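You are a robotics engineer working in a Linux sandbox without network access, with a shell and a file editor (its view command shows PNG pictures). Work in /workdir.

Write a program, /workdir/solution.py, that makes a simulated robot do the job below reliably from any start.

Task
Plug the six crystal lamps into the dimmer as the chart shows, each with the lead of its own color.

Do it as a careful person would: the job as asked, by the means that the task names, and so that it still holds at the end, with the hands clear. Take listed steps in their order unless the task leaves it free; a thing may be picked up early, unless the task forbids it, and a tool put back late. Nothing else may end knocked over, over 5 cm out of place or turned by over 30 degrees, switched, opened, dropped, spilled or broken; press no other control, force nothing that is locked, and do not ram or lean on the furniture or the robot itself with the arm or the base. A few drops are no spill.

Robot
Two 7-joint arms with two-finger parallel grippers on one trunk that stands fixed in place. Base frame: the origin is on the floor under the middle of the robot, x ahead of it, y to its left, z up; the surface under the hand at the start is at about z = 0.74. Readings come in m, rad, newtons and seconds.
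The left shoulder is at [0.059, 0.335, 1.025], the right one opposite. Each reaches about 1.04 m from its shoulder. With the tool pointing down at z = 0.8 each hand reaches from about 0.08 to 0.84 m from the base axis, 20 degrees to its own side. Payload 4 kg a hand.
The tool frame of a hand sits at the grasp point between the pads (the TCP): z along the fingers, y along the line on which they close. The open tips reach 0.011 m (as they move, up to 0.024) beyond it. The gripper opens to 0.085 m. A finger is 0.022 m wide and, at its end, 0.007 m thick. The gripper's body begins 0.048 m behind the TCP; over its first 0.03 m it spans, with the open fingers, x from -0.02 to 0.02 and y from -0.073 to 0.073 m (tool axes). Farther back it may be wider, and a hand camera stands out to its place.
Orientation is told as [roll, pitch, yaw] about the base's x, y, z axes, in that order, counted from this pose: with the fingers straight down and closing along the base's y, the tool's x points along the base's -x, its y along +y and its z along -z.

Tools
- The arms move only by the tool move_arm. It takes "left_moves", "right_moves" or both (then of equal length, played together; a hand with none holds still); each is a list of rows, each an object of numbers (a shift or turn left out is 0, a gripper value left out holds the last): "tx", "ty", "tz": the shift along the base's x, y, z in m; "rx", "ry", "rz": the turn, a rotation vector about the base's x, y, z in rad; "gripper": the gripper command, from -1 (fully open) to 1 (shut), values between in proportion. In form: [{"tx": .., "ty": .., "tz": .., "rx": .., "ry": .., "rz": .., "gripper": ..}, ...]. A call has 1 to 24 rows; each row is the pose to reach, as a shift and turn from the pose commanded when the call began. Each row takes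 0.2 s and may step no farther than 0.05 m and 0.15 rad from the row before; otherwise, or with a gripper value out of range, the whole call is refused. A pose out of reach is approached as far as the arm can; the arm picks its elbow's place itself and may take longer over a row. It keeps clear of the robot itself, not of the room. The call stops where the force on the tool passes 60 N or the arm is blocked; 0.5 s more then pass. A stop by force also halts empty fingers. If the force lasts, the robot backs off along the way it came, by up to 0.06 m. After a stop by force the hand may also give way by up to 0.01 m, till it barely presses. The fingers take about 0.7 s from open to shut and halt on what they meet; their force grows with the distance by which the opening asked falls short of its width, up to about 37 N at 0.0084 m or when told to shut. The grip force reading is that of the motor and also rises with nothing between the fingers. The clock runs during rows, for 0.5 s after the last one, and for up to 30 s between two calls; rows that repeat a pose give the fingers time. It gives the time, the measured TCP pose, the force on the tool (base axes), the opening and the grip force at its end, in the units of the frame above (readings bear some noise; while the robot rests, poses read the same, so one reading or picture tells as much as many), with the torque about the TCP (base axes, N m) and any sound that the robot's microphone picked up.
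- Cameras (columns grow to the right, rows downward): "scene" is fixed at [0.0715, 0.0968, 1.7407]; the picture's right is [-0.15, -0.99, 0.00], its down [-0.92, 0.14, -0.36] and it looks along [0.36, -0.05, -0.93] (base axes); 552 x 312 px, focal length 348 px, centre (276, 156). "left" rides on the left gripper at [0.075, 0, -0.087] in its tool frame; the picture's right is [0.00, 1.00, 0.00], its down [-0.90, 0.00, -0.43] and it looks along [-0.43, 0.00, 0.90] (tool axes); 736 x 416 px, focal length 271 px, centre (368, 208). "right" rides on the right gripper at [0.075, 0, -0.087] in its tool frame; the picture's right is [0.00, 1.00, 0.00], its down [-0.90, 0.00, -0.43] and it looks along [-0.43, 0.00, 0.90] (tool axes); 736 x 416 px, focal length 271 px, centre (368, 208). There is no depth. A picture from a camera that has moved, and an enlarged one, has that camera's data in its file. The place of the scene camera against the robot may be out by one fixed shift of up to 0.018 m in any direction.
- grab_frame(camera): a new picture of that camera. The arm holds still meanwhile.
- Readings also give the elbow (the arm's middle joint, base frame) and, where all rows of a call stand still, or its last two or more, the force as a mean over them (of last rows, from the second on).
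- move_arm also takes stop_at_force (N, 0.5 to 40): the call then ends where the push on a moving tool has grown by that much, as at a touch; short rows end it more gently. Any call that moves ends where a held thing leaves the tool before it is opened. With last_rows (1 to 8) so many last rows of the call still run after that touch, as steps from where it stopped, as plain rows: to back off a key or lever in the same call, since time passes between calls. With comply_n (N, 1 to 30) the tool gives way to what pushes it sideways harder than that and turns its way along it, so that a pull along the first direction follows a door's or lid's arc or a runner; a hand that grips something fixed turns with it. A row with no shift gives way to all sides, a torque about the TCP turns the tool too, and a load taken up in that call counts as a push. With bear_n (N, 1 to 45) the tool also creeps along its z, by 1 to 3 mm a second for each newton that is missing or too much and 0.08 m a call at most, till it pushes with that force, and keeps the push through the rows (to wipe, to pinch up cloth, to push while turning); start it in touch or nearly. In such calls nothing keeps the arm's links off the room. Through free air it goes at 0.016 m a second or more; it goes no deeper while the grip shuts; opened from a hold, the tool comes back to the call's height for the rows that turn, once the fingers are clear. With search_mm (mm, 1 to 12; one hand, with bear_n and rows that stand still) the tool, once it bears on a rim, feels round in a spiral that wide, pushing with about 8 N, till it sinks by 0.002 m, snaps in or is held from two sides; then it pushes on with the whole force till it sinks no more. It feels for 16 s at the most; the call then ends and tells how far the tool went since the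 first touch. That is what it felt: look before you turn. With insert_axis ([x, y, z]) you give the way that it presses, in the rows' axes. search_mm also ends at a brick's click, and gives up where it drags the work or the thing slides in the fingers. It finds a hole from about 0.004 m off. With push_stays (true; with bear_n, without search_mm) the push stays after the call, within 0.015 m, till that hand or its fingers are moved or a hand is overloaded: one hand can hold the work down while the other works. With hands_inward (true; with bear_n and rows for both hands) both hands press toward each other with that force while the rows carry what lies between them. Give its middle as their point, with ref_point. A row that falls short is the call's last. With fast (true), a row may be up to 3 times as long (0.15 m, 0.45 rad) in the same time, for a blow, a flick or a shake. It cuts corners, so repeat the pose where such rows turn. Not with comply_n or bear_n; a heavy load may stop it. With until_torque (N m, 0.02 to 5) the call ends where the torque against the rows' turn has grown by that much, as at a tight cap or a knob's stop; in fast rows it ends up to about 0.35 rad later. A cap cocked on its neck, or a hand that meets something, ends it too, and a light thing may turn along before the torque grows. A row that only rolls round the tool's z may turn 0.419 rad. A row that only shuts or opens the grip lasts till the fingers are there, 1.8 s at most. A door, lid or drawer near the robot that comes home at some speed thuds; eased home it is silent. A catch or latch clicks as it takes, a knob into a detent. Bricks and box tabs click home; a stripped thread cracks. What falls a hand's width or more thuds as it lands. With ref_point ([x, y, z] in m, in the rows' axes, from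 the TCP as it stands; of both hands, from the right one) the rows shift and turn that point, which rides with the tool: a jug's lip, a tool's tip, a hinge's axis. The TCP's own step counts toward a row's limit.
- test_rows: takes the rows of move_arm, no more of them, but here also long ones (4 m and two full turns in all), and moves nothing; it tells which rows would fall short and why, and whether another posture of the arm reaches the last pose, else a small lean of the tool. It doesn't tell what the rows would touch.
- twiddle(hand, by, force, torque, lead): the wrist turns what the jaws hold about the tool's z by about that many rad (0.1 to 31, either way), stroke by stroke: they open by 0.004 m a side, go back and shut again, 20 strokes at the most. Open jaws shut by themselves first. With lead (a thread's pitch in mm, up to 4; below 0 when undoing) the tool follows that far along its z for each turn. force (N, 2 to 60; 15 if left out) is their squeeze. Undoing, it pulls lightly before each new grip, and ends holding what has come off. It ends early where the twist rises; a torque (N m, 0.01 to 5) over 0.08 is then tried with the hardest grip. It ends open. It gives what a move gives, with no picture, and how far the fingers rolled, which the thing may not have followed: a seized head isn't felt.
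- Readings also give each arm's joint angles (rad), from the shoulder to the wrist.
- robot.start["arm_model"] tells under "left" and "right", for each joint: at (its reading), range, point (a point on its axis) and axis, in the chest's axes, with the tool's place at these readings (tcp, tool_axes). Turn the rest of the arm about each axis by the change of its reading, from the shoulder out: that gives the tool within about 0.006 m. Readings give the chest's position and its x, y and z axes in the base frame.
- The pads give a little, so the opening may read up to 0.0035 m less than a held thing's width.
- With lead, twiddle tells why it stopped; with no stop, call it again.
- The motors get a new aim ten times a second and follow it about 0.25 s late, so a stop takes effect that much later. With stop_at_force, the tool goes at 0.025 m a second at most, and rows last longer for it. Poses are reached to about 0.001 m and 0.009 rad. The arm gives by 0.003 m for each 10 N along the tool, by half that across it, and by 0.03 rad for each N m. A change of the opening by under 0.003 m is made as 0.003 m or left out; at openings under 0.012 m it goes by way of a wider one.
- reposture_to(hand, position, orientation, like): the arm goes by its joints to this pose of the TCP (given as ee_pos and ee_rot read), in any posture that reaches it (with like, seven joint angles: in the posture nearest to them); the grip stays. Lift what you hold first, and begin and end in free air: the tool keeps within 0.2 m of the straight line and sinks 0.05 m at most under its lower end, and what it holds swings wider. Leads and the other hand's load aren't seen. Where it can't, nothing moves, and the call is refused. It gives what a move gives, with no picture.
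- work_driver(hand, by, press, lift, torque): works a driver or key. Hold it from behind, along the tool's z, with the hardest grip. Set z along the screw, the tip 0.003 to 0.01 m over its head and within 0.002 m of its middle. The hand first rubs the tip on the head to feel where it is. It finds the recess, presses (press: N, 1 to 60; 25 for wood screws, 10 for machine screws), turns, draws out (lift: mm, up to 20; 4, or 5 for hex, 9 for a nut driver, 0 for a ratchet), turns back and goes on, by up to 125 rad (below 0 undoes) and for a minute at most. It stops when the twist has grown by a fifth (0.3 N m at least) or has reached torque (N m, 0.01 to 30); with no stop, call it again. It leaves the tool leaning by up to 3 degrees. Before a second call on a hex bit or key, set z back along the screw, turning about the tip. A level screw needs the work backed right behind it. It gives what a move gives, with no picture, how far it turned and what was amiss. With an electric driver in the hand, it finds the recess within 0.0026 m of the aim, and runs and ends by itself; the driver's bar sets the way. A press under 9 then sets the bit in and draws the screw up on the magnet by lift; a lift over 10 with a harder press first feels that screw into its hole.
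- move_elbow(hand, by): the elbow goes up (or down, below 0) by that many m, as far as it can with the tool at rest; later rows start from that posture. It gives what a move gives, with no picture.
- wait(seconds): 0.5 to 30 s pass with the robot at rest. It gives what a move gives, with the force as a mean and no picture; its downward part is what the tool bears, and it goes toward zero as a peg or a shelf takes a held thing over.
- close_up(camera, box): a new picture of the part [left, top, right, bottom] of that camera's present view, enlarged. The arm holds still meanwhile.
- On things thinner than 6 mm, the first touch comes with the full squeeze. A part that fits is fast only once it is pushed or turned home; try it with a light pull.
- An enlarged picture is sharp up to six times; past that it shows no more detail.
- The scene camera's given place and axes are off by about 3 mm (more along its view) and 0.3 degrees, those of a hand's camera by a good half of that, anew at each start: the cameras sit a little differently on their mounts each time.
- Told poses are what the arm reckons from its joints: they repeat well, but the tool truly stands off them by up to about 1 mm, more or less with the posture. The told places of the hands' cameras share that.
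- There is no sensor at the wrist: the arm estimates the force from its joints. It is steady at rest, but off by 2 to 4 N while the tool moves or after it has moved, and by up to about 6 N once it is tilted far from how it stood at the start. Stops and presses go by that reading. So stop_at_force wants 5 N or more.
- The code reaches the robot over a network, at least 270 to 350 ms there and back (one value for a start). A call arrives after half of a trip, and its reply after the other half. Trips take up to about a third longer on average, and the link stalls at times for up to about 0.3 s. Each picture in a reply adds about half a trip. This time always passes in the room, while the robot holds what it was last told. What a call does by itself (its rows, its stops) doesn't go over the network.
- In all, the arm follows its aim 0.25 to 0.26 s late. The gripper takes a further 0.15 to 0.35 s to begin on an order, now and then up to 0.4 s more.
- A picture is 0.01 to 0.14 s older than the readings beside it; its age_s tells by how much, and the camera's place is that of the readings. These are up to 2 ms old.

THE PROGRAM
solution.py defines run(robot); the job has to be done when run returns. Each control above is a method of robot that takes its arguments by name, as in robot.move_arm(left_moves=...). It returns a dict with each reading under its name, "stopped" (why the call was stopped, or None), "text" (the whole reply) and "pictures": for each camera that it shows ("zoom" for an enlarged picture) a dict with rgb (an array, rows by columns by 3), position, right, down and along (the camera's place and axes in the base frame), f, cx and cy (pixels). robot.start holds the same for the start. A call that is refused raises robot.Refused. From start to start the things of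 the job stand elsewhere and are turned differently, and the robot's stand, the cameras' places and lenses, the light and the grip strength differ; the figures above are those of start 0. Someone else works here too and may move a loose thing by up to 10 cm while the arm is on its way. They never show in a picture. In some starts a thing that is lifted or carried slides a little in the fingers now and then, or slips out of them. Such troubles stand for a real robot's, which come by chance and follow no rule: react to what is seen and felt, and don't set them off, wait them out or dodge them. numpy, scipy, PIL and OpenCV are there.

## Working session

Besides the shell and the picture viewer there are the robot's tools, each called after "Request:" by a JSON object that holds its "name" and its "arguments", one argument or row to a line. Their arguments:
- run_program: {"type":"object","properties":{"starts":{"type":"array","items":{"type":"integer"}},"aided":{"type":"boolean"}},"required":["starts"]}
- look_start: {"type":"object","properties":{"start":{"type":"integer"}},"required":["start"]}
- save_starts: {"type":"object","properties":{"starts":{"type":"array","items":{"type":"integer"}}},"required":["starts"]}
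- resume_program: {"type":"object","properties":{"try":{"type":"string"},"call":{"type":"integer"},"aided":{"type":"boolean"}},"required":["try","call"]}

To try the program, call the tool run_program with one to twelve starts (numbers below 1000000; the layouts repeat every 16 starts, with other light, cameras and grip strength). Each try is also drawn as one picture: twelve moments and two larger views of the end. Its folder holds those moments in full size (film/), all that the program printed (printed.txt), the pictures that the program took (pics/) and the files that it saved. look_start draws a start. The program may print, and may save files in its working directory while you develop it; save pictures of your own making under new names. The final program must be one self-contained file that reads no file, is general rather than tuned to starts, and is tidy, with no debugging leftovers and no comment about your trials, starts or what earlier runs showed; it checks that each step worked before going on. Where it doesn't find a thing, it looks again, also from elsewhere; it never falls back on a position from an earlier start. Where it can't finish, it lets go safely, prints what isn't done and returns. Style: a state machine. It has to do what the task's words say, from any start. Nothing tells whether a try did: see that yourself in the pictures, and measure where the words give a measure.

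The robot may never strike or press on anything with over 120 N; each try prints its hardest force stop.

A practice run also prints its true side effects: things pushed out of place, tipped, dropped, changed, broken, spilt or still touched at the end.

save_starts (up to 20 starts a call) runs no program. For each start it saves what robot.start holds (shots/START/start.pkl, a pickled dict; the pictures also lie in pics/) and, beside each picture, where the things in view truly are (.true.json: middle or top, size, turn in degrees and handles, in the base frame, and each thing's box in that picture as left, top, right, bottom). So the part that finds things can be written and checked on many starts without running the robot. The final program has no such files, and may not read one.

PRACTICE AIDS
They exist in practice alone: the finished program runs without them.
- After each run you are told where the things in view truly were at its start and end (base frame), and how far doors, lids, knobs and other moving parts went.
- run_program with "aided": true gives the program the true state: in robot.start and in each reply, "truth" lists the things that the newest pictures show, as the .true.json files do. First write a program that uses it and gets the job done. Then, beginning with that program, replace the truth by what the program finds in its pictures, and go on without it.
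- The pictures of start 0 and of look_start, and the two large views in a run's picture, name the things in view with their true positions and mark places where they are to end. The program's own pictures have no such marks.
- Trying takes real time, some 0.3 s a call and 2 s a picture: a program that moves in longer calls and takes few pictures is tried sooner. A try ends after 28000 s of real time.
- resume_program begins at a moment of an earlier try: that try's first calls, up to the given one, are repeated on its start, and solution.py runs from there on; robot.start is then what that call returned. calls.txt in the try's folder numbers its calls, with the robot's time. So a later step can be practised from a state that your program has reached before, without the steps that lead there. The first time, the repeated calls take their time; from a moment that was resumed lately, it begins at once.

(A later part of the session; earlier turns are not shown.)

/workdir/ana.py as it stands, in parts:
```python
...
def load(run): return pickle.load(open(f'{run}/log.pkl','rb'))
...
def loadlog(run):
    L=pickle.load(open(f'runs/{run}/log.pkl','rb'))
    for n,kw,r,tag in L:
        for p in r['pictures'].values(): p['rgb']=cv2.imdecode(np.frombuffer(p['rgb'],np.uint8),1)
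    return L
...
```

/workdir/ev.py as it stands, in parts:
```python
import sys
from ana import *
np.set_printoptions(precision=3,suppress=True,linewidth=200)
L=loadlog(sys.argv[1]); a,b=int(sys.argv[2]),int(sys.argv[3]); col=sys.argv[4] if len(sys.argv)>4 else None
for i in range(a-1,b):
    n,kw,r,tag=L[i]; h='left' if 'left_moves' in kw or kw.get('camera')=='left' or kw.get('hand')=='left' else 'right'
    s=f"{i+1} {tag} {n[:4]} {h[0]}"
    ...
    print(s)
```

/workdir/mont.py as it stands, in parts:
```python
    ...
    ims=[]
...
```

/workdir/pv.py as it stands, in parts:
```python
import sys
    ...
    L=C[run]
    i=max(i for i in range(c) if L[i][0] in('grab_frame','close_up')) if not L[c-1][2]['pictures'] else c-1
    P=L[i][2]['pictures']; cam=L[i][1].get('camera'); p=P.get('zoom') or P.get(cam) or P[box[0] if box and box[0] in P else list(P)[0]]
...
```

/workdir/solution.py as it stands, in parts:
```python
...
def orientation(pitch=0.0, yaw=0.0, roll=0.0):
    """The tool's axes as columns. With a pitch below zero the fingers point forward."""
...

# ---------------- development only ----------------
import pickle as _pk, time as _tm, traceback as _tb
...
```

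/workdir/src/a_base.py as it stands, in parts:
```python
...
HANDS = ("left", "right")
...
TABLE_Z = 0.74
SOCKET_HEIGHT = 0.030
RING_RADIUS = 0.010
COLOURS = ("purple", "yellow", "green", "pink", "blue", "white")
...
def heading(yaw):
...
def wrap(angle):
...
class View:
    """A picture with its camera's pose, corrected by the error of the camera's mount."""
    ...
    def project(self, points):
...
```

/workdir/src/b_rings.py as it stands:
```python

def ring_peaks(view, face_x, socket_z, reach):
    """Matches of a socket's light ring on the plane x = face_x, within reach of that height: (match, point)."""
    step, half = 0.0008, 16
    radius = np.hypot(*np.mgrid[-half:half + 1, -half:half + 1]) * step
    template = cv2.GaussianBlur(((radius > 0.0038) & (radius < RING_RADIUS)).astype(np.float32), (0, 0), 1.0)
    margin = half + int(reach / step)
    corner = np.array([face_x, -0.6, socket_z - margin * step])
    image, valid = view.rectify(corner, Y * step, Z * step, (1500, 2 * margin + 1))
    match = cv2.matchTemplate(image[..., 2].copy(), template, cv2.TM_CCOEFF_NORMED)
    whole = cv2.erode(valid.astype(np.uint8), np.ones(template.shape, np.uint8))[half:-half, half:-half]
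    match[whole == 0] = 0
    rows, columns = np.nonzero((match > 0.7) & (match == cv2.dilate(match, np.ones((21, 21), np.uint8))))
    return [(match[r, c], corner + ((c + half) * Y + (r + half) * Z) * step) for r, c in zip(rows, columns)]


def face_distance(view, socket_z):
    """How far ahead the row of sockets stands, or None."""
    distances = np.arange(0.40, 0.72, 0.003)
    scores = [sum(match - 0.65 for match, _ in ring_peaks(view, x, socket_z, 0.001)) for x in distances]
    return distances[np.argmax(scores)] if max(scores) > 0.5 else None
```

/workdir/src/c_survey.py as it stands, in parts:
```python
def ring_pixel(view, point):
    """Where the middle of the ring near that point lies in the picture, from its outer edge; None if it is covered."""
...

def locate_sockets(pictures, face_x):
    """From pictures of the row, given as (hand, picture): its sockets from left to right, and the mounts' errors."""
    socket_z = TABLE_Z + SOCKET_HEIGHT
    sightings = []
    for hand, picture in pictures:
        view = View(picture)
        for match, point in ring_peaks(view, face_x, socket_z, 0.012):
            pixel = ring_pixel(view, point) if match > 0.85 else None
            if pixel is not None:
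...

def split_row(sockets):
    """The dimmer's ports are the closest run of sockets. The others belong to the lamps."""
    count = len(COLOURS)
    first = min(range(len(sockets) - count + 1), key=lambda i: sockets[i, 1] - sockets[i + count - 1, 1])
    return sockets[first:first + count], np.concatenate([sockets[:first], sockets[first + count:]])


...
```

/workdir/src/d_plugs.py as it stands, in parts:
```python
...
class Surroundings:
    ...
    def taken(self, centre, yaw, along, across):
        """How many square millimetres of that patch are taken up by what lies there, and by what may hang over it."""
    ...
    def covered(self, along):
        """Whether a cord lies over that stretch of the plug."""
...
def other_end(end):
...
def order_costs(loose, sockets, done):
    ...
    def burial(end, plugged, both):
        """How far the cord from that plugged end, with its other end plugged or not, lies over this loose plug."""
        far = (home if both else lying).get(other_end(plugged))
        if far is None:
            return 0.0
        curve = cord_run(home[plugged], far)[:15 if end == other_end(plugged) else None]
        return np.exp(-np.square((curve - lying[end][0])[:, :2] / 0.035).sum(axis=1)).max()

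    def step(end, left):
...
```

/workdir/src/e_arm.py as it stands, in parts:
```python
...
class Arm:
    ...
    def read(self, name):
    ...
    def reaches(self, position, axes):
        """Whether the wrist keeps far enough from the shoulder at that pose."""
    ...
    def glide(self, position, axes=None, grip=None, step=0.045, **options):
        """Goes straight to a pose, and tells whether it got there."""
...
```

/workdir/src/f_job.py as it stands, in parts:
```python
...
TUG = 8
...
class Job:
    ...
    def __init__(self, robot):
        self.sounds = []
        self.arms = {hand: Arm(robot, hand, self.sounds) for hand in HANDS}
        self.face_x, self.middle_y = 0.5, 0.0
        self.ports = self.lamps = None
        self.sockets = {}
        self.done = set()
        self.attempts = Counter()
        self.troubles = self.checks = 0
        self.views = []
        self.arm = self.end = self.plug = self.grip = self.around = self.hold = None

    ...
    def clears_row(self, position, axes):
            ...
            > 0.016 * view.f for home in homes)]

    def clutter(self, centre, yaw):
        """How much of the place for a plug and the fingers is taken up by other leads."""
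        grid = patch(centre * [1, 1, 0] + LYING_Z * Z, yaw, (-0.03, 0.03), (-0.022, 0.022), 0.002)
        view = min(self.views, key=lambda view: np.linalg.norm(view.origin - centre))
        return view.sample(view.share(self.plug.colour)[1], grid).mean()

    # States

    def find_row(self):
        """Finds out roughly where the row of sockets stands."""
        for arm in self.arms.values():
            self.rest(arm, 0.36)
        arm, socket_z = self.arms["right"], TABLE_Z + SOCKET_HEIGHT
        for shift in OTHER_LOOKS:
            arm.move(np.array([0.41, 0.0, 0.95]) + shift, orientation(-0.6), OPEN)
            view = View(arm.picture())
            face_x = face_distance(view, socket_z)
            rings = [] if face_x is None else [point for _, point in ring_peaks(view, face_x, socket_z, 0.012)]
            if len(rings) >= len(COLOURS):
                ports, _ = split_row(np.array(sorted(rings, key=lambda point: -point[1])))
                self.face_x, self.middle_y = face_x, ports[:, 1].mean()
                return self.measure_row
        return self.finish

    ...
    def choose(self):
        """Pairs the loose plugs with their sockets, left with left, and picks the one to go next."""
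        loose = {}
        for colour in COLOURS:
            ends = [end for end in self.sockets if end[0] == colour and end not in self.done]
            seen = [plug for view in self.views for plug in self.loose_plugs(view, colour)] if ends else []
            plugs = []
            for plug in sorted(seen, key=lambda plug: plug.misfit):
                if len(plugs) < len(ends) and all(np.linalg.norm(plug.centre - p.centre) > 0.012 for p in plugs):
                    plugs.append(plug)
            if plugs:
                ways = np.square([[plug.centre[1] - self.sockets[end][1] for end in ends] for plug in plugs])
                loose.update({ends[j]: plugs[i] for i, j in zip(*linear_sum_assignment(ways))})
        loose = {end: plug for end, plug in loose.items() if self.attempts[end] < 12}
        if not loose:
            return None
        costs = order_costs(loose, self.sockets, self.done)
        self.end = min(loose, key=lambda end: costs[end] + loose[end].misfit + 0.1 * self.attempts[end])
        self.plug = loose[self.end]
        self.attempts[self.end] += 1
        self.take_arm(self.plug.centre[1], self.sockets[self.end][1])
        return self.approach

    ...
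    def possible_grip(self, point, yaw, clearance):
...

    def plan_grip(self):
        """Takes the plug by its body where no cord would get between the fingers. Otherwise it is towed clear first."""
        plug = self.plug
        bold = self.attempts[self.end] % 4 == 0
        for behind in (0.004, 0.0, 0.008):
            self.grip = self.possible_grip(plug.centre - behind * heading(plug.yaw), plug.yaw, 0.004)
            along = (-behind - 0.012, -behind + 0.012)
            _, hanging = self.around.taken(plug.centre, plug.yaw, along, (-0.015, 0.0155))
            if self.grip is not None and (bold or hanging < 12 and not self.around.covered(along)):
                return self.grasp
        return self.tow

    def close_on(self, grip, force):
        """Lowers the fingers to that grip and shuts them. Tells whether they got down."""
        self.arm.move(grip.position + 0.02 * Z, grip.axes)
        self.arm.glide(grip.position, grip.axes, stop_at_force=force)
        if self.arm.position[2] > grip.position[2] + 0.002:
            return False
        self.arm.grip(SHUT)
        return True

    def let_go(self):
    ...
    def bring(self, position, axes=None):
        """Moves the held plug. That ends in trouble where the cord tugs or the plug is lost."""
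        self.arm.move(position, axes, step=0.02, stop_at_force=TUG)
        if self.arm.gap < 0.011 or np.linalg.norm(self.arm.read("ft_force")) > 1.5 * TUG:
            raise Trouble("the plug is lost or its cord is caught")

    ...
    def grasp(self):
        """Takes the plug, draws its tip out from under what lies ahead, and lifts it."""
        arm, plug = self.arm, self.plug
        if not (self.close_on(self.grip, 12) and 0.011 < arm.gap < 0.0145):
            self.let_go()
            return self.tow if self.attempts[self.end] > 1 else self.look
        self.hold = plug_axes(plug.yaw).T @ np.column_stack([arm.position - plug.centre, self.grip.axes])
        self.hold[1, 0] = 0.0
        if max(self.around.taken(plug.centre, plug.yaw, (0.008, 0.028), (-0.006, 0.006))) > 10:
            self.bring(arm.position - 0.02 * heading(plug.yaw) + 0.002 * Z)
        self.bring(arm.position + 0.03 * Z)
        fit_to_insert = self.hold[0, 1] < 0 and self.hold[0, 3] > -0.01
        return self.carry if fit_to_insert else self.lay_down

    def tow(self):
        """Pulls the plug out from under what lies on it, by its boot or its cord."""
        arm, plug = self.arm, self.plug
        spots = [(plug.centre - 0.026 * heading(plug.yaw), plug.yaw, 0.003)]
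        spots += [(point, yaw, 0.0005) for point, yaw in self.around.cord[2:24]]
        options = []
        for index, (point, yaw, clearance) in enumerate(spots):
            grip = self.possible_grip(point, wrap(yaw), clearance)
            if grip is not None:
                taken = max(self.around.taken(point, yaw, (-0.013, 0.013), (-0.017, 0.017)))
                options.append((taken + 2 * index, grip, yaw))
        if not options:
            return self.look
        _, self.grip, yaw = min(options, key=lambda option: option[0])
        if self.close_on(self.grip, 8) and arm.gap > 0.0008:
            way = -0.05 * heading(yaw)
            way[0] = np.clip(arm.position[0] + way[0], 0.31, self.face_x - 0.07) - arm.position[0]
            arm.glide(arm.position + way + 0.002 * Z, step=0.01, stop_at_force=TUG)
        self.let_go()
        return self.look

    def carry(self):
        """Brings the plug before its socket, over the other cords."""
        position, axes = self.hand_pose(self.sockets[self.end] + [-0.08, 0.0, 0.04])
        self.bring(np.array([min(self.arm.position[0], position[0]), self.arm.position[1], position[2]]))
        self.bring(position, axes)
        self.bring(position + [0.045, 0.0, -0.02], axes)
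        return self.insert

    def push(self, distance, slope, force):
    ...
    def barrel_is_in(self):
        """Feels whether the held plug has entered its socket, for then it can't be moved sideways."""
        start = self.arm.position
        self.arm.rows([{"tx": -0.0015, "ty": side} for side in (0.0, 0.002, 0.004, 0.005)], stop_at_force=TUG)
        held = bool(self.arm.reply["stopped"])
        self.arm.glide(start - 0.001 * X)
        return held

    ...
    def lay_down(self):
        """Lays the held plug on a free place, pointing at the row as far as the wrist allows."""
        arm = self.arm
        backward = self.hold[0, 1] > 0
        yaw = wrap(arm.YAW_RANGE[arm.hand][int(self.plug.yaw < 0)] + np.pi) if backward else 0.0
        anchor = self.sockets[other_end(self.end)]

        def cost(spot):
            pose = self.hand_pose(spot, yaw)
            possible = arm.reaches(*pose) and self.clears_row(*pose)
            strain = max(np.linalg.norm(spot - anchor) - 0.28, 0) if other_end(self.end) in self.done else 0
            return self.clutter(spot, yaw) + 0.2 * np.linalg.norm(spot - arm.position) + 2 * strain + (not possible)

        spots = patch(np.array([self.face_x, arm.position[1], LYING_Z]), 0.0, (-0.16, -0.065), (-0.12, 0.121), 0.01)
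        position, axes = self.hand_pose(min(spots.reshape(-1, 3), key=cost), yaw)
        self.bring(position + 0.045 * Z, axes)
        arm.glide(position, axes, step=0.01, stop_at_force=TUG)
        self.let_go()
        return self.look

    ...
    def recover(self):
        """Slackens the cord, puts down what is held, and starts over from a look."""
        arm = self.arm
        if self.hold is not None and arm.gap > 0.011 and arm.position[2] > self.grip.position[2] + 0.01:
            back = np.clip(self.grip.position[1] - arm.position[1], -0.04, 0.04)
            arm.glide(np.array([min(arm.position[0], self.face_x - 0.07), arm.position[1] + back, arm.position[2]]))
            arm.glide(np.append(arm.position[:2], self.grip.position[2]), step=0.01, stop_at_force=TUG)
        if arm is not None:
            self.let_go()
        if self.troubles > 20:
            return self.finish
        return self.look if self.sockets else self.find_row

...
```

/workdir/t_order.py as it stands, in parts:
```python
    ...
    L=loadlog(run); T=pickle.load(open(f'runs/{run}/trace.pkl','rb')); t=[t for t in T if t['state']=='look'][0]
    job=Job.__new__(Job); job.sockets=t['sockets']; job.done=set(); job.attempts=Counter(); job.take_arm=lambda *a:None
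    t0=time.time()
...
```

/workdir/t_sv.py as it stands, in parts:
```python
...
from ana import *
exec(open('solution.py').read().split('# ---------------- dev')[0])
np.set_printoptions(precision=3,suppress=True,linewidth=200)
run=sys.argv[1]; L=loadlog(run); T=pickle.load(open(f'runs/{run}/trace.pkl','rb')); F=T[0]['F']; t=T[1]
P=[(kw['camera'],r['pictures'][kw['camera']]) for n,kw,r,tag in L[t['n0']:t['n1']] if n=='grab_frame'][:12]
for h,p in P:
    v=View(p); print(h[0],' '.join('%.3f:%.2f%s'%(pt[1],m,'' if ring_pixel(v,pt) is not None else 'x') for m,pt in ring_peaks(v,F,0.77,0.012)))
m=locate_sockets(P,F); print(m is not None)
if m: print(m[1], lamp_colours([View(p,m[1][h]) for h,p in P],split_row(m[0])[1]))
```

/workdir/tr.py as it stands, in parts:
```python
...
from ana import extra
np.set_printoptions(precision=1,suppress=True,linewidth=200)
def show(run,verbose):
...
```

```bash
cd /workdir && python3 - <<'E'
p='src/c_survey.py'; s=open(p).read()
a=s.index('def locate_sockets'); b=s.index('def split_row')
s=s[:a]+'''def ring_groups(pictures, face_x, mounts, reach):
    """The rings that each camera sees within that reach to its sides, grouped by socket: (y, hand, picture, pixel)."""
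    sightings = []
    for hand, picture in pictures:
        view = View(picture, mounts[hand])
        for match, point in ring_peaks(view, face_x, SOCKET_Z, 0.015):
            pixel = ring_pixel(view, point) if match > 0.85 and abs(point[1] - view.origin[1]) < reach else None
            if pixel is not None:
                sightings.append((point[1], hand, picture, pixel))
    groups = []
    for sighting in sorted(sightings, key=lambda sighting: -sighting[0]):
        if not groups or groups[-1][-1][0] - sighting[0] > 0.012:
            groups.append([])
        groups[-1].append(sighting)
    return groups


def locate_sockets(pictures, face_x):
    """From pictures of the row, given as (hand, picture): its sockets from left to right, and the mounts' errors.

    A mount's error misplaces far rings most, so the fit begins with the near ones. It gives None where it fails.
    """
    def unpack(values):
        x, slant, z = values[12:15]
        return np.array([[x + slant * y, y, z] for y in values[15:]]), dict(zip(HANDS, values[:12].reshape(2, 6)))

    def misses(values, groups):
        sockets, mounts = unpack(values)
        views = {id(picture): View(picture, mounts[hand]) for hand, picture in pictures}
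        pixels = [views[id(picture)].project(socket) - pixel
                  for socket, group in zip(sockets, groups) for _, _, picture, pixel in group]
        return np.concatenate([np.ravel(pixels), values[:12] * 80, np.full(12, values[14] - SOCKET_Z) * 800])

    values = np.concatenate([np.zeros(12), [face_x, 0, SOCKET_Z]])
    for reach in (0.08, 0.16, 0.4):
        groups = ring_groups(pictures, values[12], unpack(values)[1], reach)
        guess = np.concatenate([values[:15], [np.median([sighting[0] for sighting in group]) for group in groups]])
        fit = least_squares(misses, guess, x_scale=0.001, loss="soft_l1", f_scale=0.4, args=(groups,))
        values = fit.x
    return unpack(values) if len(groups) == 2 * len(COLOURS) and np.median(np.abs(fit.fun)) < 0.6 else None


'''+s[b:]
s=s.replace('ring_peaks(view, face_x, SOCKET_Z, 0.015)','ring_peaks(view, face_x, 0.015)')
open(p,'w').write(s)
p='src/a_base.py'; s=open(p).read(); s=s.replace('SOCKET_HEIGHT = 0.030','SOCKET_Z = TABLE_Z + 0.030'); open(p,'w').write(s)
p='src/b_rings.py'; s=open(p).read()
s=s.replace('def ring_peaks(view, face_x, socket_z, reach)','def ring_peaks(view, face_x, reach)').replace('within reach of that height','within reach of its height').replace('socket_z - margin','SOCKET_Z - margin').replace('face_distance(view, socket_z)','face_distance(view)').replace('ring_peaks(view, x, socket_z, 0.001)','ring_peaks(view, x, 0.001)')
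open(p,'w').write(s)

p='src/d_plugs.py'; s=open(p).read()
s=s.replace('''        """How far the cord from that plugged end, with its other end plugged or not, lies over this loose plug."""''','''        """How far the cord from that plugged end lies over this loose plug, or fences it off from its socket."""''')
s=s.replace('''        return np.exp(-np.square((curve - lying[end][0])[:, :2] / 0.035).sum(axis=1)).max()
''','''        centre, span = lying[end][0], sorted(curve[[0, -1], 1])
        inside = both and cv2.pointPolygonTest(curve[:, :2].astype(np.float32), centre[:2].tolist(), False) > 0
        fenced = inside * (0.3 if span[0] < sockets[end][1] < span[1] else 0.7)
        return fenced + np.exp(-np.square((curve - centre)[:, :2] / 0.035).sum(axis=1)).max()
''')
open(p,'w').write(s)

p='src/f_job.py'; s=open(p).read()
s=s.replace('''arm, socket_z = self.arms["right"], TABLE_Z + SOCKET_HEIGHT''','''arm = self.arms["right"]''').replace('face_distance(view, socket_z)','face_distance(view)').replace('ring_peaks(view, face_x, socket_z, 0.012)','ring_peaks(view, face_x, 0.012)')
s=s.replace('TUG = 8\n','TUG = 13\n').replace('> 1.5 * TUG','> TUG')
s=s.replace("arm.glide(position, axes, step=0.01, stop_at_force=TUG)","arm.glide(position, axes, step=0.01, stop_at_force=8)").replace("self.grip.position[2]), step=0.01, stop_at_force=TUG)","self.grip.position[2]), step=0.01, stop_at_force=8)").replace("0.004, 0.005)], stop_at_force=TUG)","0.004, 0.005)], stop_at_force=8)")
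a=s.index('    def plan_grip'); b=s.index('    def close_on')
s=s[:a]+'''    def plan_grip(self):
        """Takes the plug by its body where nothing is in the fingers' way. Otherwise it is towed clear first.

        A cord that seems to hang beside the plug may just lie there, so after a tow the grasp is tried all the same.
        """
        plug, tows = self.plug, self.tows[self.end]
        for behind in (0.004, 0.0, 0.008):
            self.grip = self.possible_grip(plug.centre - behind * heading(plug.yaw), plug.yaw, 0.004)
            along = (-behind - 0.012, -behind + 0.012)
            beside = max(self.around.taken(plug.centre, plug.yaw, along, across)[0]
                         for across in ((-0.02, -0.008), (0.009, 0.021)))
            hanging = self.around.taken(plug.centre, plug.yaw, along, (-0.015, 0.0155))[1]
            tows_needed = 3 if beside > 150 or self.around.covered(along) else 1 if hanging > 12 else 0
            if self.grip is not None and tows >= tows_needed:
                return self.grasp
        return self.tow

'''+s[b:]
s=s.replace('''        arm, plug = self.arm, self.plug
        if not (self.close_on(self.grip, 12) and 0.011 < arm.gap < 0.0145):
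            self.let_go()
            return self.tow if self.attempts[self.end] > 1 else self.look''','''        arm, plug = self.arm, self.plug
        self.tows[self.end] = 0
        if not (self.close_on(self.grip, 12) and 0.011 < arm.gap < 0.0145):
            self.let_go()
            return self.tow if arm.gap > 0.011 and self.attempts[self.end] > 1 else self.look'''.replace("arm.gap > 0.011 and ",""))
a=s.index('    def tow('); b=s.index('    def carry')
s=s[:a]+'''    def tow(self):
        """Takes the cord where it lies free and pulls the plug out to a clearer place."""
        arm, plug, around = self.arm, self.plug, self.around
        self.tows[self.end] += 1
        options = []
        for index, (point, yaw) in enumerate(around.cord[2:24]):
            grip = self.possible_grip(point, wrap(yaw), 0.0005)
            if grip is not None:
                options.append((max(around.taken(point, yaw, (-0.013, 0.013), (-0.017, 0.017))) + 2 * index, grip, yaw))
        if not options:
            return self.look
        _, self.grip, yaw = min(options, key=lambda option: option[0])

        def cost(way):
            centre, position = plug.centre + way, self.grip.position + way
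            possible = arm.reaches(position, self.grip.axes) and self.clears_row(position, self.grip.axes)
            off_ground = max(0.33 - centre[0], centre[0] - (self.face_x - 0.07), 0)
            return (max(around.taken(centre, plug.yaw, (-0.02, 0.025), (-0.02, 0.02))) + 500 * (not possible)
                    + 5000 * (off_ground + self.strain(centre)) + 400 * np.linalg.norm(way))

        way = min((aside * heading(yaw + np.pi / 2) - back * heading(yaw)
                   for back in (0.025, 0.04, 0.055, 0.07) for aside in (0.0, -0.015, 0.015, -0.03, 0.03)), key=cost)
        if self.close_on(self.grip, 8) and arm.gap > 0.0005:
            arm.glide(arm.position + 0.003 * Z)
            arm.glide(arm.position + way, step=0.01, stop_at_force=TUG)
        self.let_go()
        return self.look

'''+s[b:]
s=s.replace('''        anchor = self.sockets[other_end(self.end)]

''','''
''').replace('''            strain = max(np.linalg.norm(spot - anchor) - 0.28, 0) if other_end(self.end) in self.done else 0
            return self.clutter(spot, yaw) + 0.2 * np.linalg.norm(spot - arm.position) + 2 * strain + (not possible)''','''            way = np.linalg.norm(spot - arm.position)
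            return self.clutter(spot, yaw) + 0.2 * way + 2 * self.strain(spot) + (not possible)''')
s=s.replace('''    # States
''','''    def strain(self, centre):
        """How much too far that place for the plug is from the socket that holds the lead's other end."""
        anchor = other_end(self.end)
        return max(np.linalg.norm(centre - self.sockets[anchor]) - 0.28, 0) if anchor in self.done else 0

    # States
''')
s=s.replace("self.attempts = Counter()","self.attempts, self.tows = Counter(), Counter()").replace("self.attempts[end] < 12","self.attempts[end] < 16")
open(p,'w').write(s)
s=open('t_sv.py').read().replace('F,0.77,0.012','F,0.012').replace("for h,p in P:\n    v=View","for h,p in P if '-v' in sys.argv else []:\n    v=View").replace("m=locate_sockets(P,F); print(m is not None)","import time; t0=time.time(); m=locate_sockets(P,F); print(run,m is not None,'%.1fs'%(time.time()-t0),end=' ')").replace("if m: print(m[1], lamp","if m: print(np.round(np.concatenate(list(m[1].values()))*1000).astype(int), np.round((m[0][[0,5,11]].ravel()*1000),1)[[0,1,4,6,7,8]], lamp").replace("split_row(m[0])[1]))","split_row(m[0])[1])==list(COLOURS))").replace("precision=3","precision=1")
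open('t_sv.py','w').write(s)
E
./build.sh dev; for r in 018_start{8,1,4,5,6,7} 017_start{0,2,3}; do python3 t_sv.py $r; done; sed -i 's/job.attempts=Counter();/job.attempts=Counter(); job.tows=Counter();/' t_order.py; python3 t_order.py 018_start5 | tail -1
```

```text
018_start8 True 1.0s [-1  3  5  3  9 -6  1 -3 -2  0  4 -3] [ 543.2  354.4    8.   547.  -373.9  769.9] True
018_start1 True 0.9s [-1 -1  2 -2 -3  1  0  1 -1  2 -1  3] [ 496.   304.4  -43.6  496.2 -424.8  769.9] True
018_start4 True 0.9s [ 0  1  0 -3  0 -2  0 -1  0 -1 -2  1] [ 545.8  354.8    7.   547.  -374.7  770.1] True
018_start5 True 1.0s [  1   0   2   3   0   3   3   6   1  16  -5 -10] [ 546.2  355.5    7.   545.8 -372.4  769.9] True
018_start6 True 0.9s [-1  0 -2 -2 -2  1  0 -1  0 -3 -2  0] [ 547.   305.7  -43.5  546.9 -424.7  770. ] True
018_start7 True 0.9s [ 0  0  3  0  1  3  1  0  0  0  1 -2] [ 546.   354.9    7.   546.8 -374.6  770. ] True
017_start0 True 0.9s [ 0  3 -5  0  0  0  0  1 -1  0 -3  2] [ 547.7  355.7    6.7  546.9 -374.7  769.9] True
017_start2 True 0.9s [-1  2 -3  5  4  0 -1  1  1  2  0  1] [ 547.9  304.1  -44.3  547.  -425.6  769.9] True
017_start3 True 0.9s [ 0  0 -2  1 -1 -1 -4  4 -3  0  0  3] [ 498.3  405.    55.9  497.2 -326.   770. ] True
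018_start5 ['white-p 4.12', 'purple-p 4.12', 'pink-l 4.12', 'green-l 4.01', 'pink-p 3.89', 'green-p 3.15', 'blue-p 2.68', 'blue-l 2.32', 'white-l 2.32', 'yellow-p 0.90', 'yellow-l 0.56', 'purple-l 0.56']
```

```bash
cd /workdir && cat > t_ba.py <<'E'
import sys,pickle
from ana import *
exec(open('solution.py').read().split('# ---------------- dev')[0])
np.set_printoptions(precision=1,suppress=True,linewidth=200)
for run in sys.argv[1:]:
    L=loadlog(run); T=pickle.load(open(f'runs/{run}/trace.pkl','rb')); F=T[0]['F']; t=T[1]
    P=[(kw['camera'],r['pictures'][kw['camera']]) for n,kw,r,tag in L[t['n0']:t['n1']] if n=='grab_frame'][:12]
    S,M=locate_sockets(P,F); G=ring_groups(P,S[:,0].mean(),M,0.4)
    Ft=min((0.497,0.547),key=lambda f:abs(f-F)); c=min((-.06,-.01,.04),key=lambda c:abs(c-S[:,1].mean()))
    yt=c+np.array([.365,.265,.165,.0825,.0495,.0165,-.0165,-.0495,-.0825,-.165,-.265,-.365])
    for name,wf,wm in (('base',1e5,80),('loose',1e5,20),('focal',20,80)):
        def misses(v):
            views={}
            for h,p in P:
                k=HANDS.index(h); w=View(p,v[6*k:6*k+6]); w.f*=1+v[15+k]; views[id(p)]=w
            return np.concatenate([np.ravel([views[id(p)].project([v[12]+v[13]*y,y,v[14]])-px for y,g in zip(v[17:],G) for _,_,p,px in g]),v[:12]*wm,v[15:17]*wf,np.full(12,v[14]-0.77)*800])
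        f=least_squares(misses,np.r_[M['left'],M['right'],F,0,.77,0,0,S[:,1]],x_scale=0.001,loss='soft_l1',f_scale=0.4); v=f.x
        print(run[-6:],name,'rms %.2f'%np.sqrt(np.mean(f.fun[:-26]**2)),np.round(v[:12]*1000).astype(int),'f',v[15:17]*1000,'dx',(v[12]+v[13]*yt[[0,-1]]-Ft)*1000,'dy',(v[17:]-yt)[[0,3,8,11]]*1000)
E
python3 t_ba.py 018_start{8,5,1} 017_start3; python3 pv.py 018_start8:23:x 018_start8:25:x 018_start5:10:x 018_start5:16:x
```

```text
start8 base rms 0.99 [-1  3  5  3  9 -6  1 -3 -2  0  4 -3] f [ 0. -0.] dx [-3.8 -0. ] dy [-0.6  1.   1.7  1.1]
start8 loose rms 0.98 [-1  3  5  4  9 -6  1 -3 -2 -1  4 -4] f [ 0. -0.] dx [-3.9 -0. ] dy [-0.6  1.1  1.8  1.1]
start8 focal rms 0.83 [ 0  5 -3  9  3 -6  1 -3 -1  0  2 -2] f [39.1 -2.5] dx [-1.8 -0.1] dy [-1.7  1.1  1.4  0.8]
start5 base rms 1.01 [  1   0   2   3   0   3   3   6   1  16  -5 -10] f [-0.  0.] dx [-0.8 -1.2] dy [0.5 0.4 1.  2.7]
start5 loose rms 1.01 [  1   0   2   3   0   3   3   7   1  17  -5 -11] f [-0.  0.] dx [-0.8 -1.1] dy [0.5 0.5 1.  2.6]
start5 focal rms 0.94 [  1   0   2   4   1   3   2   7  -1  16  -2 -11] f [-0.3 14.1] dx [-0.9 -0.1] dy [0.7 0.7 1.2 3.1]
start1 base rms 0.19 [-1 -1  2 -2 -3  1  0  1 -1  2 -1  3] f [-0.  0.] dx [-1.  -0.8] dy [-0.6 -0.2  0.   0.2]
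start1 loose rms 0.19 [-1 -1  2 -2 -3  1  0  1 -1  2 -1  3] f [-0.  0.] dx [-1.  -0.8] dy [-0.6 -0.2  0.   0.2]
start1 focal rms 0.18 [-1 -1  2 -2 -3  1  0  1 -2  2 -1  2] f [-0.2  4. ] dx [-1.  -0.6] dy [-0.5 -0.2  0.   0.3]
start3 base rms 0.17 [ 0  0 -2  1 -1 -1 -4  4 -3  0  0  3] f [-0. -0.] dx [1.3 0.2] dy [ 0.  -0.5 -0.8 -1. ]
start3 loose rms 0.17 [ 0  0 -2  1 -1 -1 -4  4 -3  0  0  3] f [-0. -0.] dx [1.3 0.2] dy [ 0.  -0.5 -0.9 -1. ]
start3 focal rms 0.15 [ 0  0 -1  1  0 -1 -3  4 -2  0  0  3] f [-3.7 -3.6] dx [ 1.1 -0. ] dy [ 0.1 -0.5 -0.8 -1.1]
```

View /workdir/v/a.png

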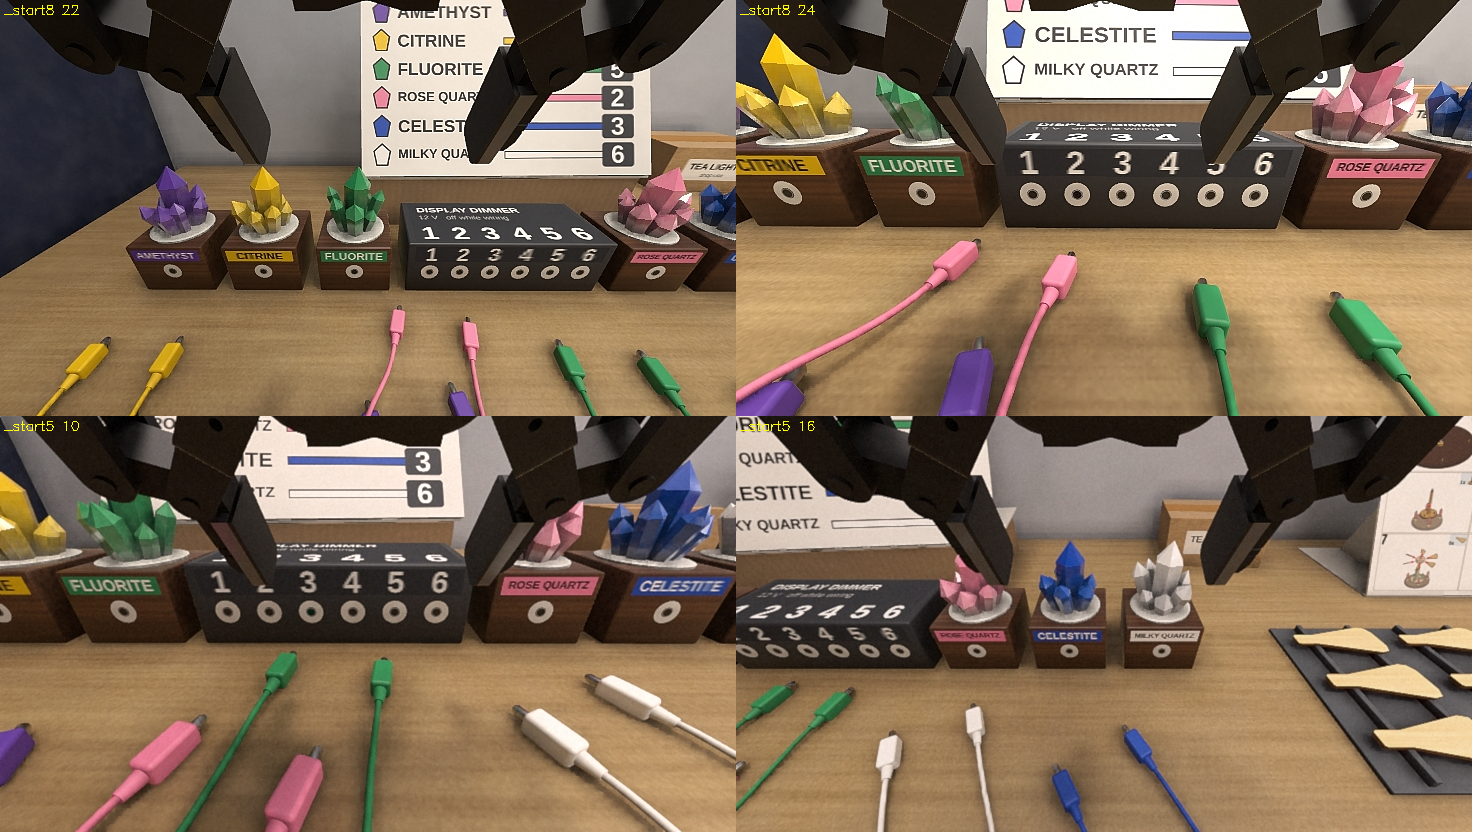

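```bash
cd /workdir && cat > t_ba2.py <<'E'
import sys,pickle
from ana import *
exec(open('solution.py').read().split('# ---------------- dev')[0])
np.set_printoptions(precision=1,suppress=True,linewidth=200)
for run,hand in (('018_start8','left'),('018_start5','right')):
    L=loadlog(run); T=pickle.load(open(f'runs/{run}/trace.pkl','rb')); F=T[0]['F']; t=T[1]
    P=[(kw['camera'],r['pictures'][kw['camera']]) for n,kw,r,tag in L[t['n0']:t['n1']] if n=='grab_frame'][:12]
    S,M=locate_sockets(P,F); G=ring_groups(P,S[:,0].mean(),M,0.4)
    for h,p in P:
        if h==hand:
            print({k:np.round(v,2) for k,v in p.items() if k in('age_s','f','cx','cy')} if p is P[0][1] or p is P[6][1] else '',' '.join('%s:%s'%(px.astype(int),View(p,M[h]).project(s)-px) for s,g in zip(S,G) for _,_,q,px in g if q is p)[:230])
print([k for k in p])
E
python3 t_ba2.py
```

```text
{'f': np.float64(270.7), 'cx': np.float64(368.0), 'cy': np.float64(208.0), 'age_s': np.float64(0.03)} [562 144]:[-0.8 -0.2] [471 144]:[-1.   0.2] [381 143]:[-0.4  0.5] [305 143]:[-0.2  0.7] [275 143]:[-0.   0.8] [245 143]:[0.1 1. ] [215 143]:[0.2 1.1] [185 143]:[-0.   1.2] [155 142]:[-0.   1.3] [ 79 142]:[-0.1  1.5]
 [683 222]:[-0.5  0.1] [549 221]:[0.1 0.4] [438 220]:[0.2 0.8] [394 220]:[0.3 0.9] [349 220]:[0.4 0.9] [305 220]:[0.3 1. ] [260 220]:[0.1 1.2] [216 219]:[-0.1  1.3] [105 219]:[-0.6  1.5]
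 [537 267]:[-1.2  0.3] [380 217]:[-2.   0.1] [277 185]:[-2.7  0. ] [225 169]:[-3. -0.] [165 150]:[-3.6 -0.1] [ 95 128]:[-4.6 -0.4]
 [510 166]:[ 1.8 -3.9] [376 211]:[ 1.9 -2.8] [296 237]:[ 1.7 -2. ] [222 261]:[ 1.7 -1.4] [201 268]:[ 1.6 -1.2] [182 275]:[ 1.5 -1.1]
 [429 174]:[-0.  -1.5] [332 173]:[-0.7 -1.1] [236 172]:[-0.2 -0.7] [156 171]:[-0.2 -0.4] [124 170]:[ 0.1 -0.3] [ 92 170]:[ 0.2 -0.2] [ 60 170]:[0.1 0. ] [ 28 169]:[0.  0.1]
 [424 189]:[ 1.4 -3. ] [292 189]:[ 0.2 -2.6] [159 189]:[ 0.5 -2.2] [ 49 189]:[ 0.7 -2. ]
{'f': np.float64(270.7), 'cx': np.float64(368.0), 'cy': np.float64(208.0), 'age_s': np.float64(0.1)} [643 152]:[0.9 2.3] [570 151]:[0.4 1.7] [541 151]:[0.4 1.6] [513 151]:[0.2 1.4] [484 151]:[0.1 1.2] [455 151]:[0.2 1.1] [426 150]:[0.3 0.8] [354 150]:[0.5 0.3] [267 149]:[ 1.1 -0.2] [180 149]:[ 1.6 -0.8]
 [611 219]:[1.3 2.6] [507 219]:[0.3 2.1] [465 219]:[0.1 1.9] [424 219]:[-0.3  1.7] [382 219]:[-0.3  1.4] [340 219]:[-0.3  1.2] [299 219]:[-0.3  1. ] [194 219]:[0.  0.5] [ 68 219]:[ 1.2 -0.2]
 [632 147]:[ 0.3 -0.2] [566 166]:[ 0.2 -0. ] [510 182]:[0.2 0.1] [460 196]:[0.4 0.2] [361 223]:[0.1 0.5] [274 248]:[-0.   0.8] [208 267]:[-0.4  1. ]
 [539 279]:[-0.2 -0.5] [521 273]:[-0.4 -0.8] [429 242]:[-0.9 -2.1] [351 217]:[-1.1 -3.2] [224 175]:[-0.5 -4.5]
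 [694 180]:[-0.3 -0.6] [663 180]:[-0.4 -0.7] [632 180]:[-0.4 -0.8] [601 180]:[-0.4 -1. ] [571 180]:[-0.2 -1. ] [494 180]:[-0.1 -1.3] [402 180]:[ 0.1 -1.7] [309 180]:[ 0.3 -2.1]
 [668 205]:[-0.3 -3.7] [564 204]:[-0.4 -4. ] [437 202]:[-0.1 -4.2] [312 200]:[-0.3 -4.6]
['position', 'right', 'down', 'along', 'f', 'cx', 'cy', 'age_s', 'rgb']
```

```bash
cd /workdir && cat > t_ba3.py <<'E'
import sys,pickle
from ana import *
exec(open('solution.py').read().split('# ---------------- dev')[0])
np.set_printoptions(precision=1,suppress=True,linewidth=200)
for run,hand in (('018_start8','left'),('018_start5','right'),('018_start5','left')):
    L=loadlog(run); T=pickle.load(open(f'runs/{run}/trace.pkl','rb')); F=T[0]['F']; t=T[1]
    P=[(kw['camera'],r['pictures'][kw['camera']]) for n,kw,r,tag in L[t['n0']:t['n1']] if n=='grab_frame'][:12]
    S,M=locate_sockets(P,F); G=ring_groups(P,S[:,0].mean(),M,0.4); c=-0.01
    yt=c+np.array([.365,.265,.165,.0825,.0495,.0165,-.0165,-.0495,-.0825,-.165,-.265,-.365])
    O=[(np.array([0.547,y,0.77]),p,px) for y,g in zip(yt,G) for _,h,p,px in g if h==hand]
    for name,use in (('mount',[]),('f',[6]),('fc',[6,7,8]),('fck',[6,7,8,9]),('offset',[10,11,12]),('off+f',[6,10,11,12])):
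        idx=list(range(6))+use
        def misses(u):
            v=np.zeros(13); v[idx]=u; out=[]
            for s,p,px in O:
                w=View(p,v[:6]); q=(w.project(s+v[10:13])-w.centre)/w.f; q=q*(1+v[6]+v[9]*q@q)+v[7:9]; out.append(w.centre+w.f*q-px)
            return np.ravel(out)
        f=least_squares(misses,np.zeros(len(idx)),x_scale=0.001)
        print(run[-6:],hand,name,'rms %.2f'%np.sqrt(np.mean(f.fun**2)),f.x*1000)
    print(np.array([p['age_s'] for h,p in P if h==hand])*1000)
E
python3 t_ba3.py; python3 ev.py 018_start8 20 33 | cut -c1-120 | grep move
```

```text
start8 left mount rms 1.80 [-3.3  4.3  4.8  3.8 11.7 -6.1]
start8 left f rms 1.45 [-1.3  5.2 -4.1  7.4  4.8 -6.5 42.8]
start8 left fc rms 1.29 [ -2.3   3.2  -2.3  45.3   7.4  -5.4  35.7  -1.4 -48.8]
start8 left fck rms 1.26 [ -2.    3.2  -2.7  45.4   5.6  -5.5  33.3  -2.8 -49.1   5.8]
start8 left offset rms 1.10 [-3.2 -3.8  3.7  0.1  9.3 -4.7 -5.9 -0.9 -5. ]
start8 left off+f rms 1.07 [-3.  -2.3  0.7  1.4  7.3 -4.9 14.2 -5.1 -1.2 -4.1]
[29. 25. 34. 52. 46. 33.]
start5 right mount rms 1.48 [ 1.6  6.1  1.  12.8 -5.3 -8.9]
start5 right f rms 1.47 [ 1.1  6.3 -1.1 13.5 -3.7 -8.9  9.6]
start5 right fc rms 1.46 [ 0.7  6.2 -1.4 18.  -4.4 -9.  10.8 -2.6 -5.3]
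start5 right fck rms 1.45 [ 0.5  6.1 -1.7 18.5 -2.8 -9.   9.  -1.4 -5.9  4.9]
start5 right offset rms 1.11 [  5.1  -5.1   7.4  12.8  -7.5  -7.8  -0.9   3.1 -12.9]
start5 right off+f rms 1.10 [  5.   -4.4   5.8  13.3  -6.5  -7.8   6.9  -0.5   3.2 -12.4]
[104. 110. 103. 103. 105. 120.]
start5 left mount rms 0.23 [0.7 0.4 2.3 3.1 0.5 3.1]
start5 left f rms 0.19 [ 0.9  0.4  1.2  3.4 -0.3  3.1  5.1]
start5 left fc rms 0.15 [ 0.3  0.2  1.8  7.8 -0.5  3.2  2.7 -3.2 -5.6]
start5 left fck rms 0.15 [ 0.3  0.2  1.8  7.8 -0.6  3.2  2.7 -3.2 -5.6  0.1]
start5 left offset rms 0.12 [ 1.2 -0.4  2.2  3.1  0.1  3.2 -0.7  0.4 -0.4]
start5 left off+f rms 0.12 [ 1.2 -0.3  2.1  3.1  0.1  3.2  0.3 -0.7  0.4 -0.4]
[112.  97. 113.  99.  95. 111.]
20 measure_row move r [ 0.47 -0.3   1.04] [-0.   0.2  0. ] F[1 1 1] g23.6   
21 measure_row move l [0.429 0.14  0.951] [ 0.  -0.6 -0. ] F[ 3 -2  0] g85.2   
23 measure_row move l [0.47  0.02  0.829] [-0.   -0.65  0.  ] F[ 3 -2  0] g85.2   
25 measure_row move l [0.48  0.11  0.851] [-0.01 -0.5   0.5 ] F[ 3 -2  0] g85.2   
27 measure_row move l [0.48  0.179 0.861] [ 0.   -0.45 -0.51] F[ 2 -3  0] g85.2   
29 measure_row move l [0.45  0.29  0.929] [-0.01 -0.45  0.01] F[ 3 -3  0] g85.2   
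31 measure_row move l [0.51  0.31  0.871] [ 0.  -0.3 -0. ] F[ 2 -1 -1] g85.2   
33 measure_row move l [0.51  0.309 0.879] [ 0.  -0.3 -0. ] F[ 2 -2  0] g85.2   
```

```bash
cd /workdir && cat > t_ba4.py <<'E'
import sys,pickle
from ana import *
exec(open('solution.py').read().split('# ---------------- dev')[0])
np.set_printoptions(precision=2,suppress=True,linewidth=200)
for run,hand in (('018_start8','left'),('018_start5','right')):
    L=loadlog(run); c=-0.01; last=None
    yt=c+np.array([.365,.265,.165,.0825,.0495,.0165,-.0165,-.0495,-.0825,-.165,-.265,-.365])
    for i,(n,kw,r,tag) in enumerate(L[:90 if '8'==run[-1] else 40]):
        if 'left_ee_pos' in r: last=r
        if n=='grab_frame' and kw['camera']==hand:
            p=r['pictures'][hand]; v=View(p); pts=np.array([pt for m,pt in ring_peaks(v,0.547,0.02) if m>0.85 and abs(pt[1]-v.origin[1])<0.2])
            if len(pts)<2: continue
            k=np.argmin(abs(pts[:,1:2]-yt),axis=1); A=np.c_[np.ones(len(k)),yt[k]-v.origin[1]]
            fy=np.linalg.lstsq(A,pts[:,1]-yt[k],rcond=None)[0]; fz=np.linalg.lstsq(A,pts[:,2]-0.77,rcond=None)[0]
            R=orientation(last[hand+'_ee_rot'][1],last[hand+'_ee_rot'][2],last[hand+'_ee_rot'][0])
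            print(i+1,'dy %.1f sc %.0f dz %.1f roll %.0f'%(fy[0]*1000,fy[1]*1000,fz[0]*1000,fz[1]*1000),R.T@(p['position']-last[hand+'_ee_pos'])*1000,np.array(last[hand+'_joint angles']))
E
python3 t_ba4.py
```

```text
22 dy -0.1 sc 35 dz -7.5 roll 11 [ 75.12   0.54 -86.91] [ 1.92  0.58  1.64  2.29  2.26 -0.43  0.3 ]
24 dy 0.5 sc 36 dz -4.1 roll 6 [ 75.22   1.14 -87.27] [ 1.61  0.87  1.    2.1   1.83 -0.19  0.3 ]
26 dy -0.4 sc 40 dz -5.9 roll 5 [ 75.87   0.49 -86.72] [ 1.59  1.04  1.41  1.98  2.17 -0.75 -0.32]
28 dy 0.0 sc 43 dz -2.5 roll 11 [ 75.55   0.43 -86.47] [ 0.23  0.39 -0.07  2.24  2.38 -0.09  0.97]
30 dy -1.2 sc 36 dz -5.4 roll 12 [ 75.82   1.13 -86.48] [ 0.95  0.14  0.91  2.32  2.84 -0.3   0.19]
32 dy -2.0 sc 52 dz -5.2 roll 8 [ 75.54   0.05 -87.01] [ 0.52  0.44  0.62  2.09  2.53 -0.45  0.53]
50 dy 0.4 sc 30 dz -6.0 roll 11 [ 75.71   1.   -87.17] [ 1.9   0.47  1.32  2.28  2.88 -0.27 -0.49]
52 dy 1.0 sc 30 dz -3.2 roll 6 [ 75.6    0.53 -86.93] [ 1.61  0.87  0.86  2.03  2.6  -0.12 -0.55]
54 dy -0.5 sc 37 dz -4.1 roll 6 [ 75.79   0.9  -87.5 ] [ 1.56  0.92  1.11  1.93  2.53 -0.58 -0.75]
56 dy 0.4 sc 37 dz -1.8 roll 7 [ 75.63   0.11 -86.63] [ 0.36  0.44 -0.08  2.28  2.95  0.03  0.27]
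58 dy -1.1 sc 31 dz -4.3 roll 12 [ 75.32   0.64 -86.02] [ 1.13  0.19  0.94  2.38  2.86 -0.22  0.03]
60 dy -1.8 sc 44 dz -3.9 roll 8 [ 76.57   1.53 -87.11] [ 0.59  0.46  0.54  2.15  2.55 -0.34  0.41]
77 dy -0.2 sc 31 dz -6.9 roll 12 [ 75.63   0.68 -87.08] [ 2.08  0.35  1.71  2.32  2.88 -0.33 -0.24]
79 dy 0.5 sc 37 dz -4.3 roll 8 [ 75.47   1.2  -86.92] [ 1.52  0.69  0.86  2.19  2.38 -0.02 -0.15]
81 dy -1.1 sc 39 dz -6.1 roll 8 [ 75.81   0.44 -86.5 ] [ 1.55  0.83  1.28  2.05  2.43 -0.59 -0.46]
83 dy -0.3 sc 37 dz -2.8 roll 11 [ 75.45   0.98 -86.99] [ 0.08  0.32 -0.13  2.27  2.46 -0.16  0.97]
85 dy -0.9 sc 36 dz -5.3 roll 12 [ 75.89   0.63 -86.79] [ 0.99  0.03  0.99  2.32  3.08 -0.35  0.05]
87 dy -1.2 sc 52 dz -5.7 roll 8 [ 75.69   0.52 -86.86] [ 0.52  0.4   0.72  2.09  2.52 -0.53  0.63]
6 dy 0.1 sc 11 dz -5.2 roll 5 [ 74.77  -0.03 -87.46] [ 0.98  0.36 -0.12  1.96  0.91  0.75  1.39]
8 dy 0.0 sc 10 dz -3.7 roll 4 [ 74.57   0.35 -87.11] [ 0.72  0.11 -0.02  2.31  1.03  0.46  1.52]
10 dy -1.0 sc 16 dz -5.0 roll 5 [ 74.74  -0.21 -87.86] [0.99 0.61 0.08 2.15 1.64 0.46 0.65]
12 dy 0.6 sc 23 dz -4.7 roll 9 [ 75.39  -0.59 -87.59] [ 0.72  0.55 -0.07  2.01  0.95  0.66  1.07]
14 dy 0.9 sc 2 dz -1.9 roll 11 [ 75.34  -0.93 -87.46] [-0.26  0.46 -0.63  2.26  1.22  0.17  2.21]
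16 dy 1.0 sc 4 dz -1.1 roll 8 [ 75.3   -0.8  -87.37] [-0.8   0.2  -0.98  2.31  0.69  0.34  2.4 ]
18 dy 0.9 sc 4 dz -0.9 roll 12 [ 75.6   -0.47 -87.24] [-0.57  0.52 -0.78  2.08  0.86  0.52  2.34]
37 dy 0.6 sc 12 dz -4.9 roll 8 [ 74.88  -0.3  -87.29] [ 0.55  0.46 -0.72  1.95  1.14  0.96  1.2 ]
```

```bash
cd /workdir && cat > t_ba5.py <<'E'
import sys,pickle
from ana import *
exec(open('solution.py').read().split('# ---------------- dev')[0])
np.set_printoptions(precision=1,suppress=True,linewidth=200)
def chain(model,q,chest):
    J=model['joints'] if 'joints' in model else model; R=np.eye(3); t=np.zeros(3); out=[]
    for j,a in zip(J,q):
        ax=R@np.array(j['axis']); pt=R@np.array(j['point'])+t; out.append((ax,pt+chest))
        D=Rotation.from_rotvec(ax*(a-j['at'])).as_matrix(); R=D@R; t=D@(t-pt)+pt
    return out
for run,hand,st in (('018_start8','left',8),('018_start5','right',5),('018_start1','left',1)):
    S0=pickle.load(open(f'shots/{st}/start.pkl','rb')); model=S0['arm_model'][hand]
    L=loadlog(run); c=-0.01 if st!=1 else -0.06; F=0.547 if st!=1 else 0.497; last=None; O=[]
    yt=c+np.array([.365,.265,.165,.0825,.0495,.0165,-.0165,-.0495,-.0825,-.165,-.265,-.365])
    for i,(n,kw,r,tag) in enumerate(L[:90 if st==8 else 40]):
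        if 'left_ee_pos' in r: last=r
        if n=='grab_frame' and kw['camera']==hand:
            p=r['pictures'][hand]; v=View(p); ch=chain(model,last[hand+'_joint angles'],np.array([0,0,1.0247]))
            for m,pt in ring_peaks(v,F,0.02):
                px=ring_pixel(v,pt) if m>0.85 and abs(pt[1]-v.origin[1])<0.25 else None
                if px is not None: O.append((np.array([F,yt[np.argmin(abs(yt-pt[1]))],0.77]),p,px,ch))
    def misses(v,w):
        out=[]
        for s,p,px,ch in O:
            s2=s-sum(d*np.cross(ax,s-pt) for d,(ax,pt) in zip(v[6:],ch)); out.append(View(p,v[:6]).project(s2)-px)
        return np.r_[np.ravel(out),v[:6]*50,v[6:]*w]
    for w in (1e5,50):
        f=least_squares(misses,np.zeros(13),x_scale=0.001,args=(w,)); print(run,hand,'rms %.2f'%np.sqrt(np.mean(f.fun[:-13]**2)),f.x*1000)
    # true tool against told, at the insertions
    T=pickle.load(open(f'runs/{run}/trace.pkl','rb'))
    for t in T:
        if t['state']=='insert' and t['hand']==hand:
            r=L[t['n0']+2][2]; P=np.array(r[hand+'_ee_pos']); print('  ',P[1].round(2),1000*sum(d*np.cross(ax,P-pt) for d,(ax,pt) in zip(f.x[6:],chain(model,r[hand+'_joint angles'],np.array([0,0,1.0247])))),end='')
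    print()
E
python3 t_ba5.py 2>&1 | tail -12
```

```text
Traceback (most recent call last):
  File "/workdir/t_ba5.py", line 18, in <module>
    p=r['pictures'][hand]; v=View(p); ch=chain(model,last[hand+'_joint angles'],np.array([0,0,1.0247]))
                                         ~~~~~^^^^^^^^^^^^^^^^^^^^^^^^^^^^^^^^^^^^^^^^^^^^^^^^^^^^^^^^^
  File "/workdir/t_ba5.py", line 8, in chain
    ax=R@np.array(j['axis']); pt=R@np.array(j['point'])+t; out.append((ax,pt+chest))
                  ~^^^^^^^^
TypeError: string indices must be integers, not 'str'
```

```bash
cd /workdir && python3 - <<'E'
import pickle
m=pickle.load(open('shots/8/start.pkl','rb'))['arm_model']['left']; print({k:(str(v)[:150]) for k,v in m.items()})
E
```

```text
{'at': '[-0.06824, 0.42743, -0.54926, 1.35298, 0.22044, 1.4193, 2.67437]', 'range': '[[-3.05433, 3.05433], [-2.19911, 2.19911], [-3.05433, 3.05433], [0.03491, 2.53073], [-3.05433, 3.05433], [-2.04204, 2.04204], [-3.05433, 3.05433]]', 'point': '[[0.06, 0.33, -0.1284], [0.0596, 0.3354, 0.0], [0.1462, 0.3477, 0.1915], [0.2306, 0.348, 0.3843], [0.4114, 0.2484, 0.3547], [0.5045, 0.2005, 0.3389], ', 'axis': '[[0.0, 0.0, -1.0], [-0.0682, 0.9977, 0.0], [0.4136, 0.0283, 0.91], [0.4158, 0.8833, -0.2164], [0.8802, -0.4507, -0.1486], [0.4558, 0.8901, -0.0001], [', 'slides': '[False, False, False, False, False, False, False]', 'tcp': '[0.5051, 0.2, 0.0294]', 'tool_axes': '[[-1.0, 0.0061, -0.002], [0.0061, 1.0, -0.0011], [0.002, -0.0011, -1.0]]'}
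```

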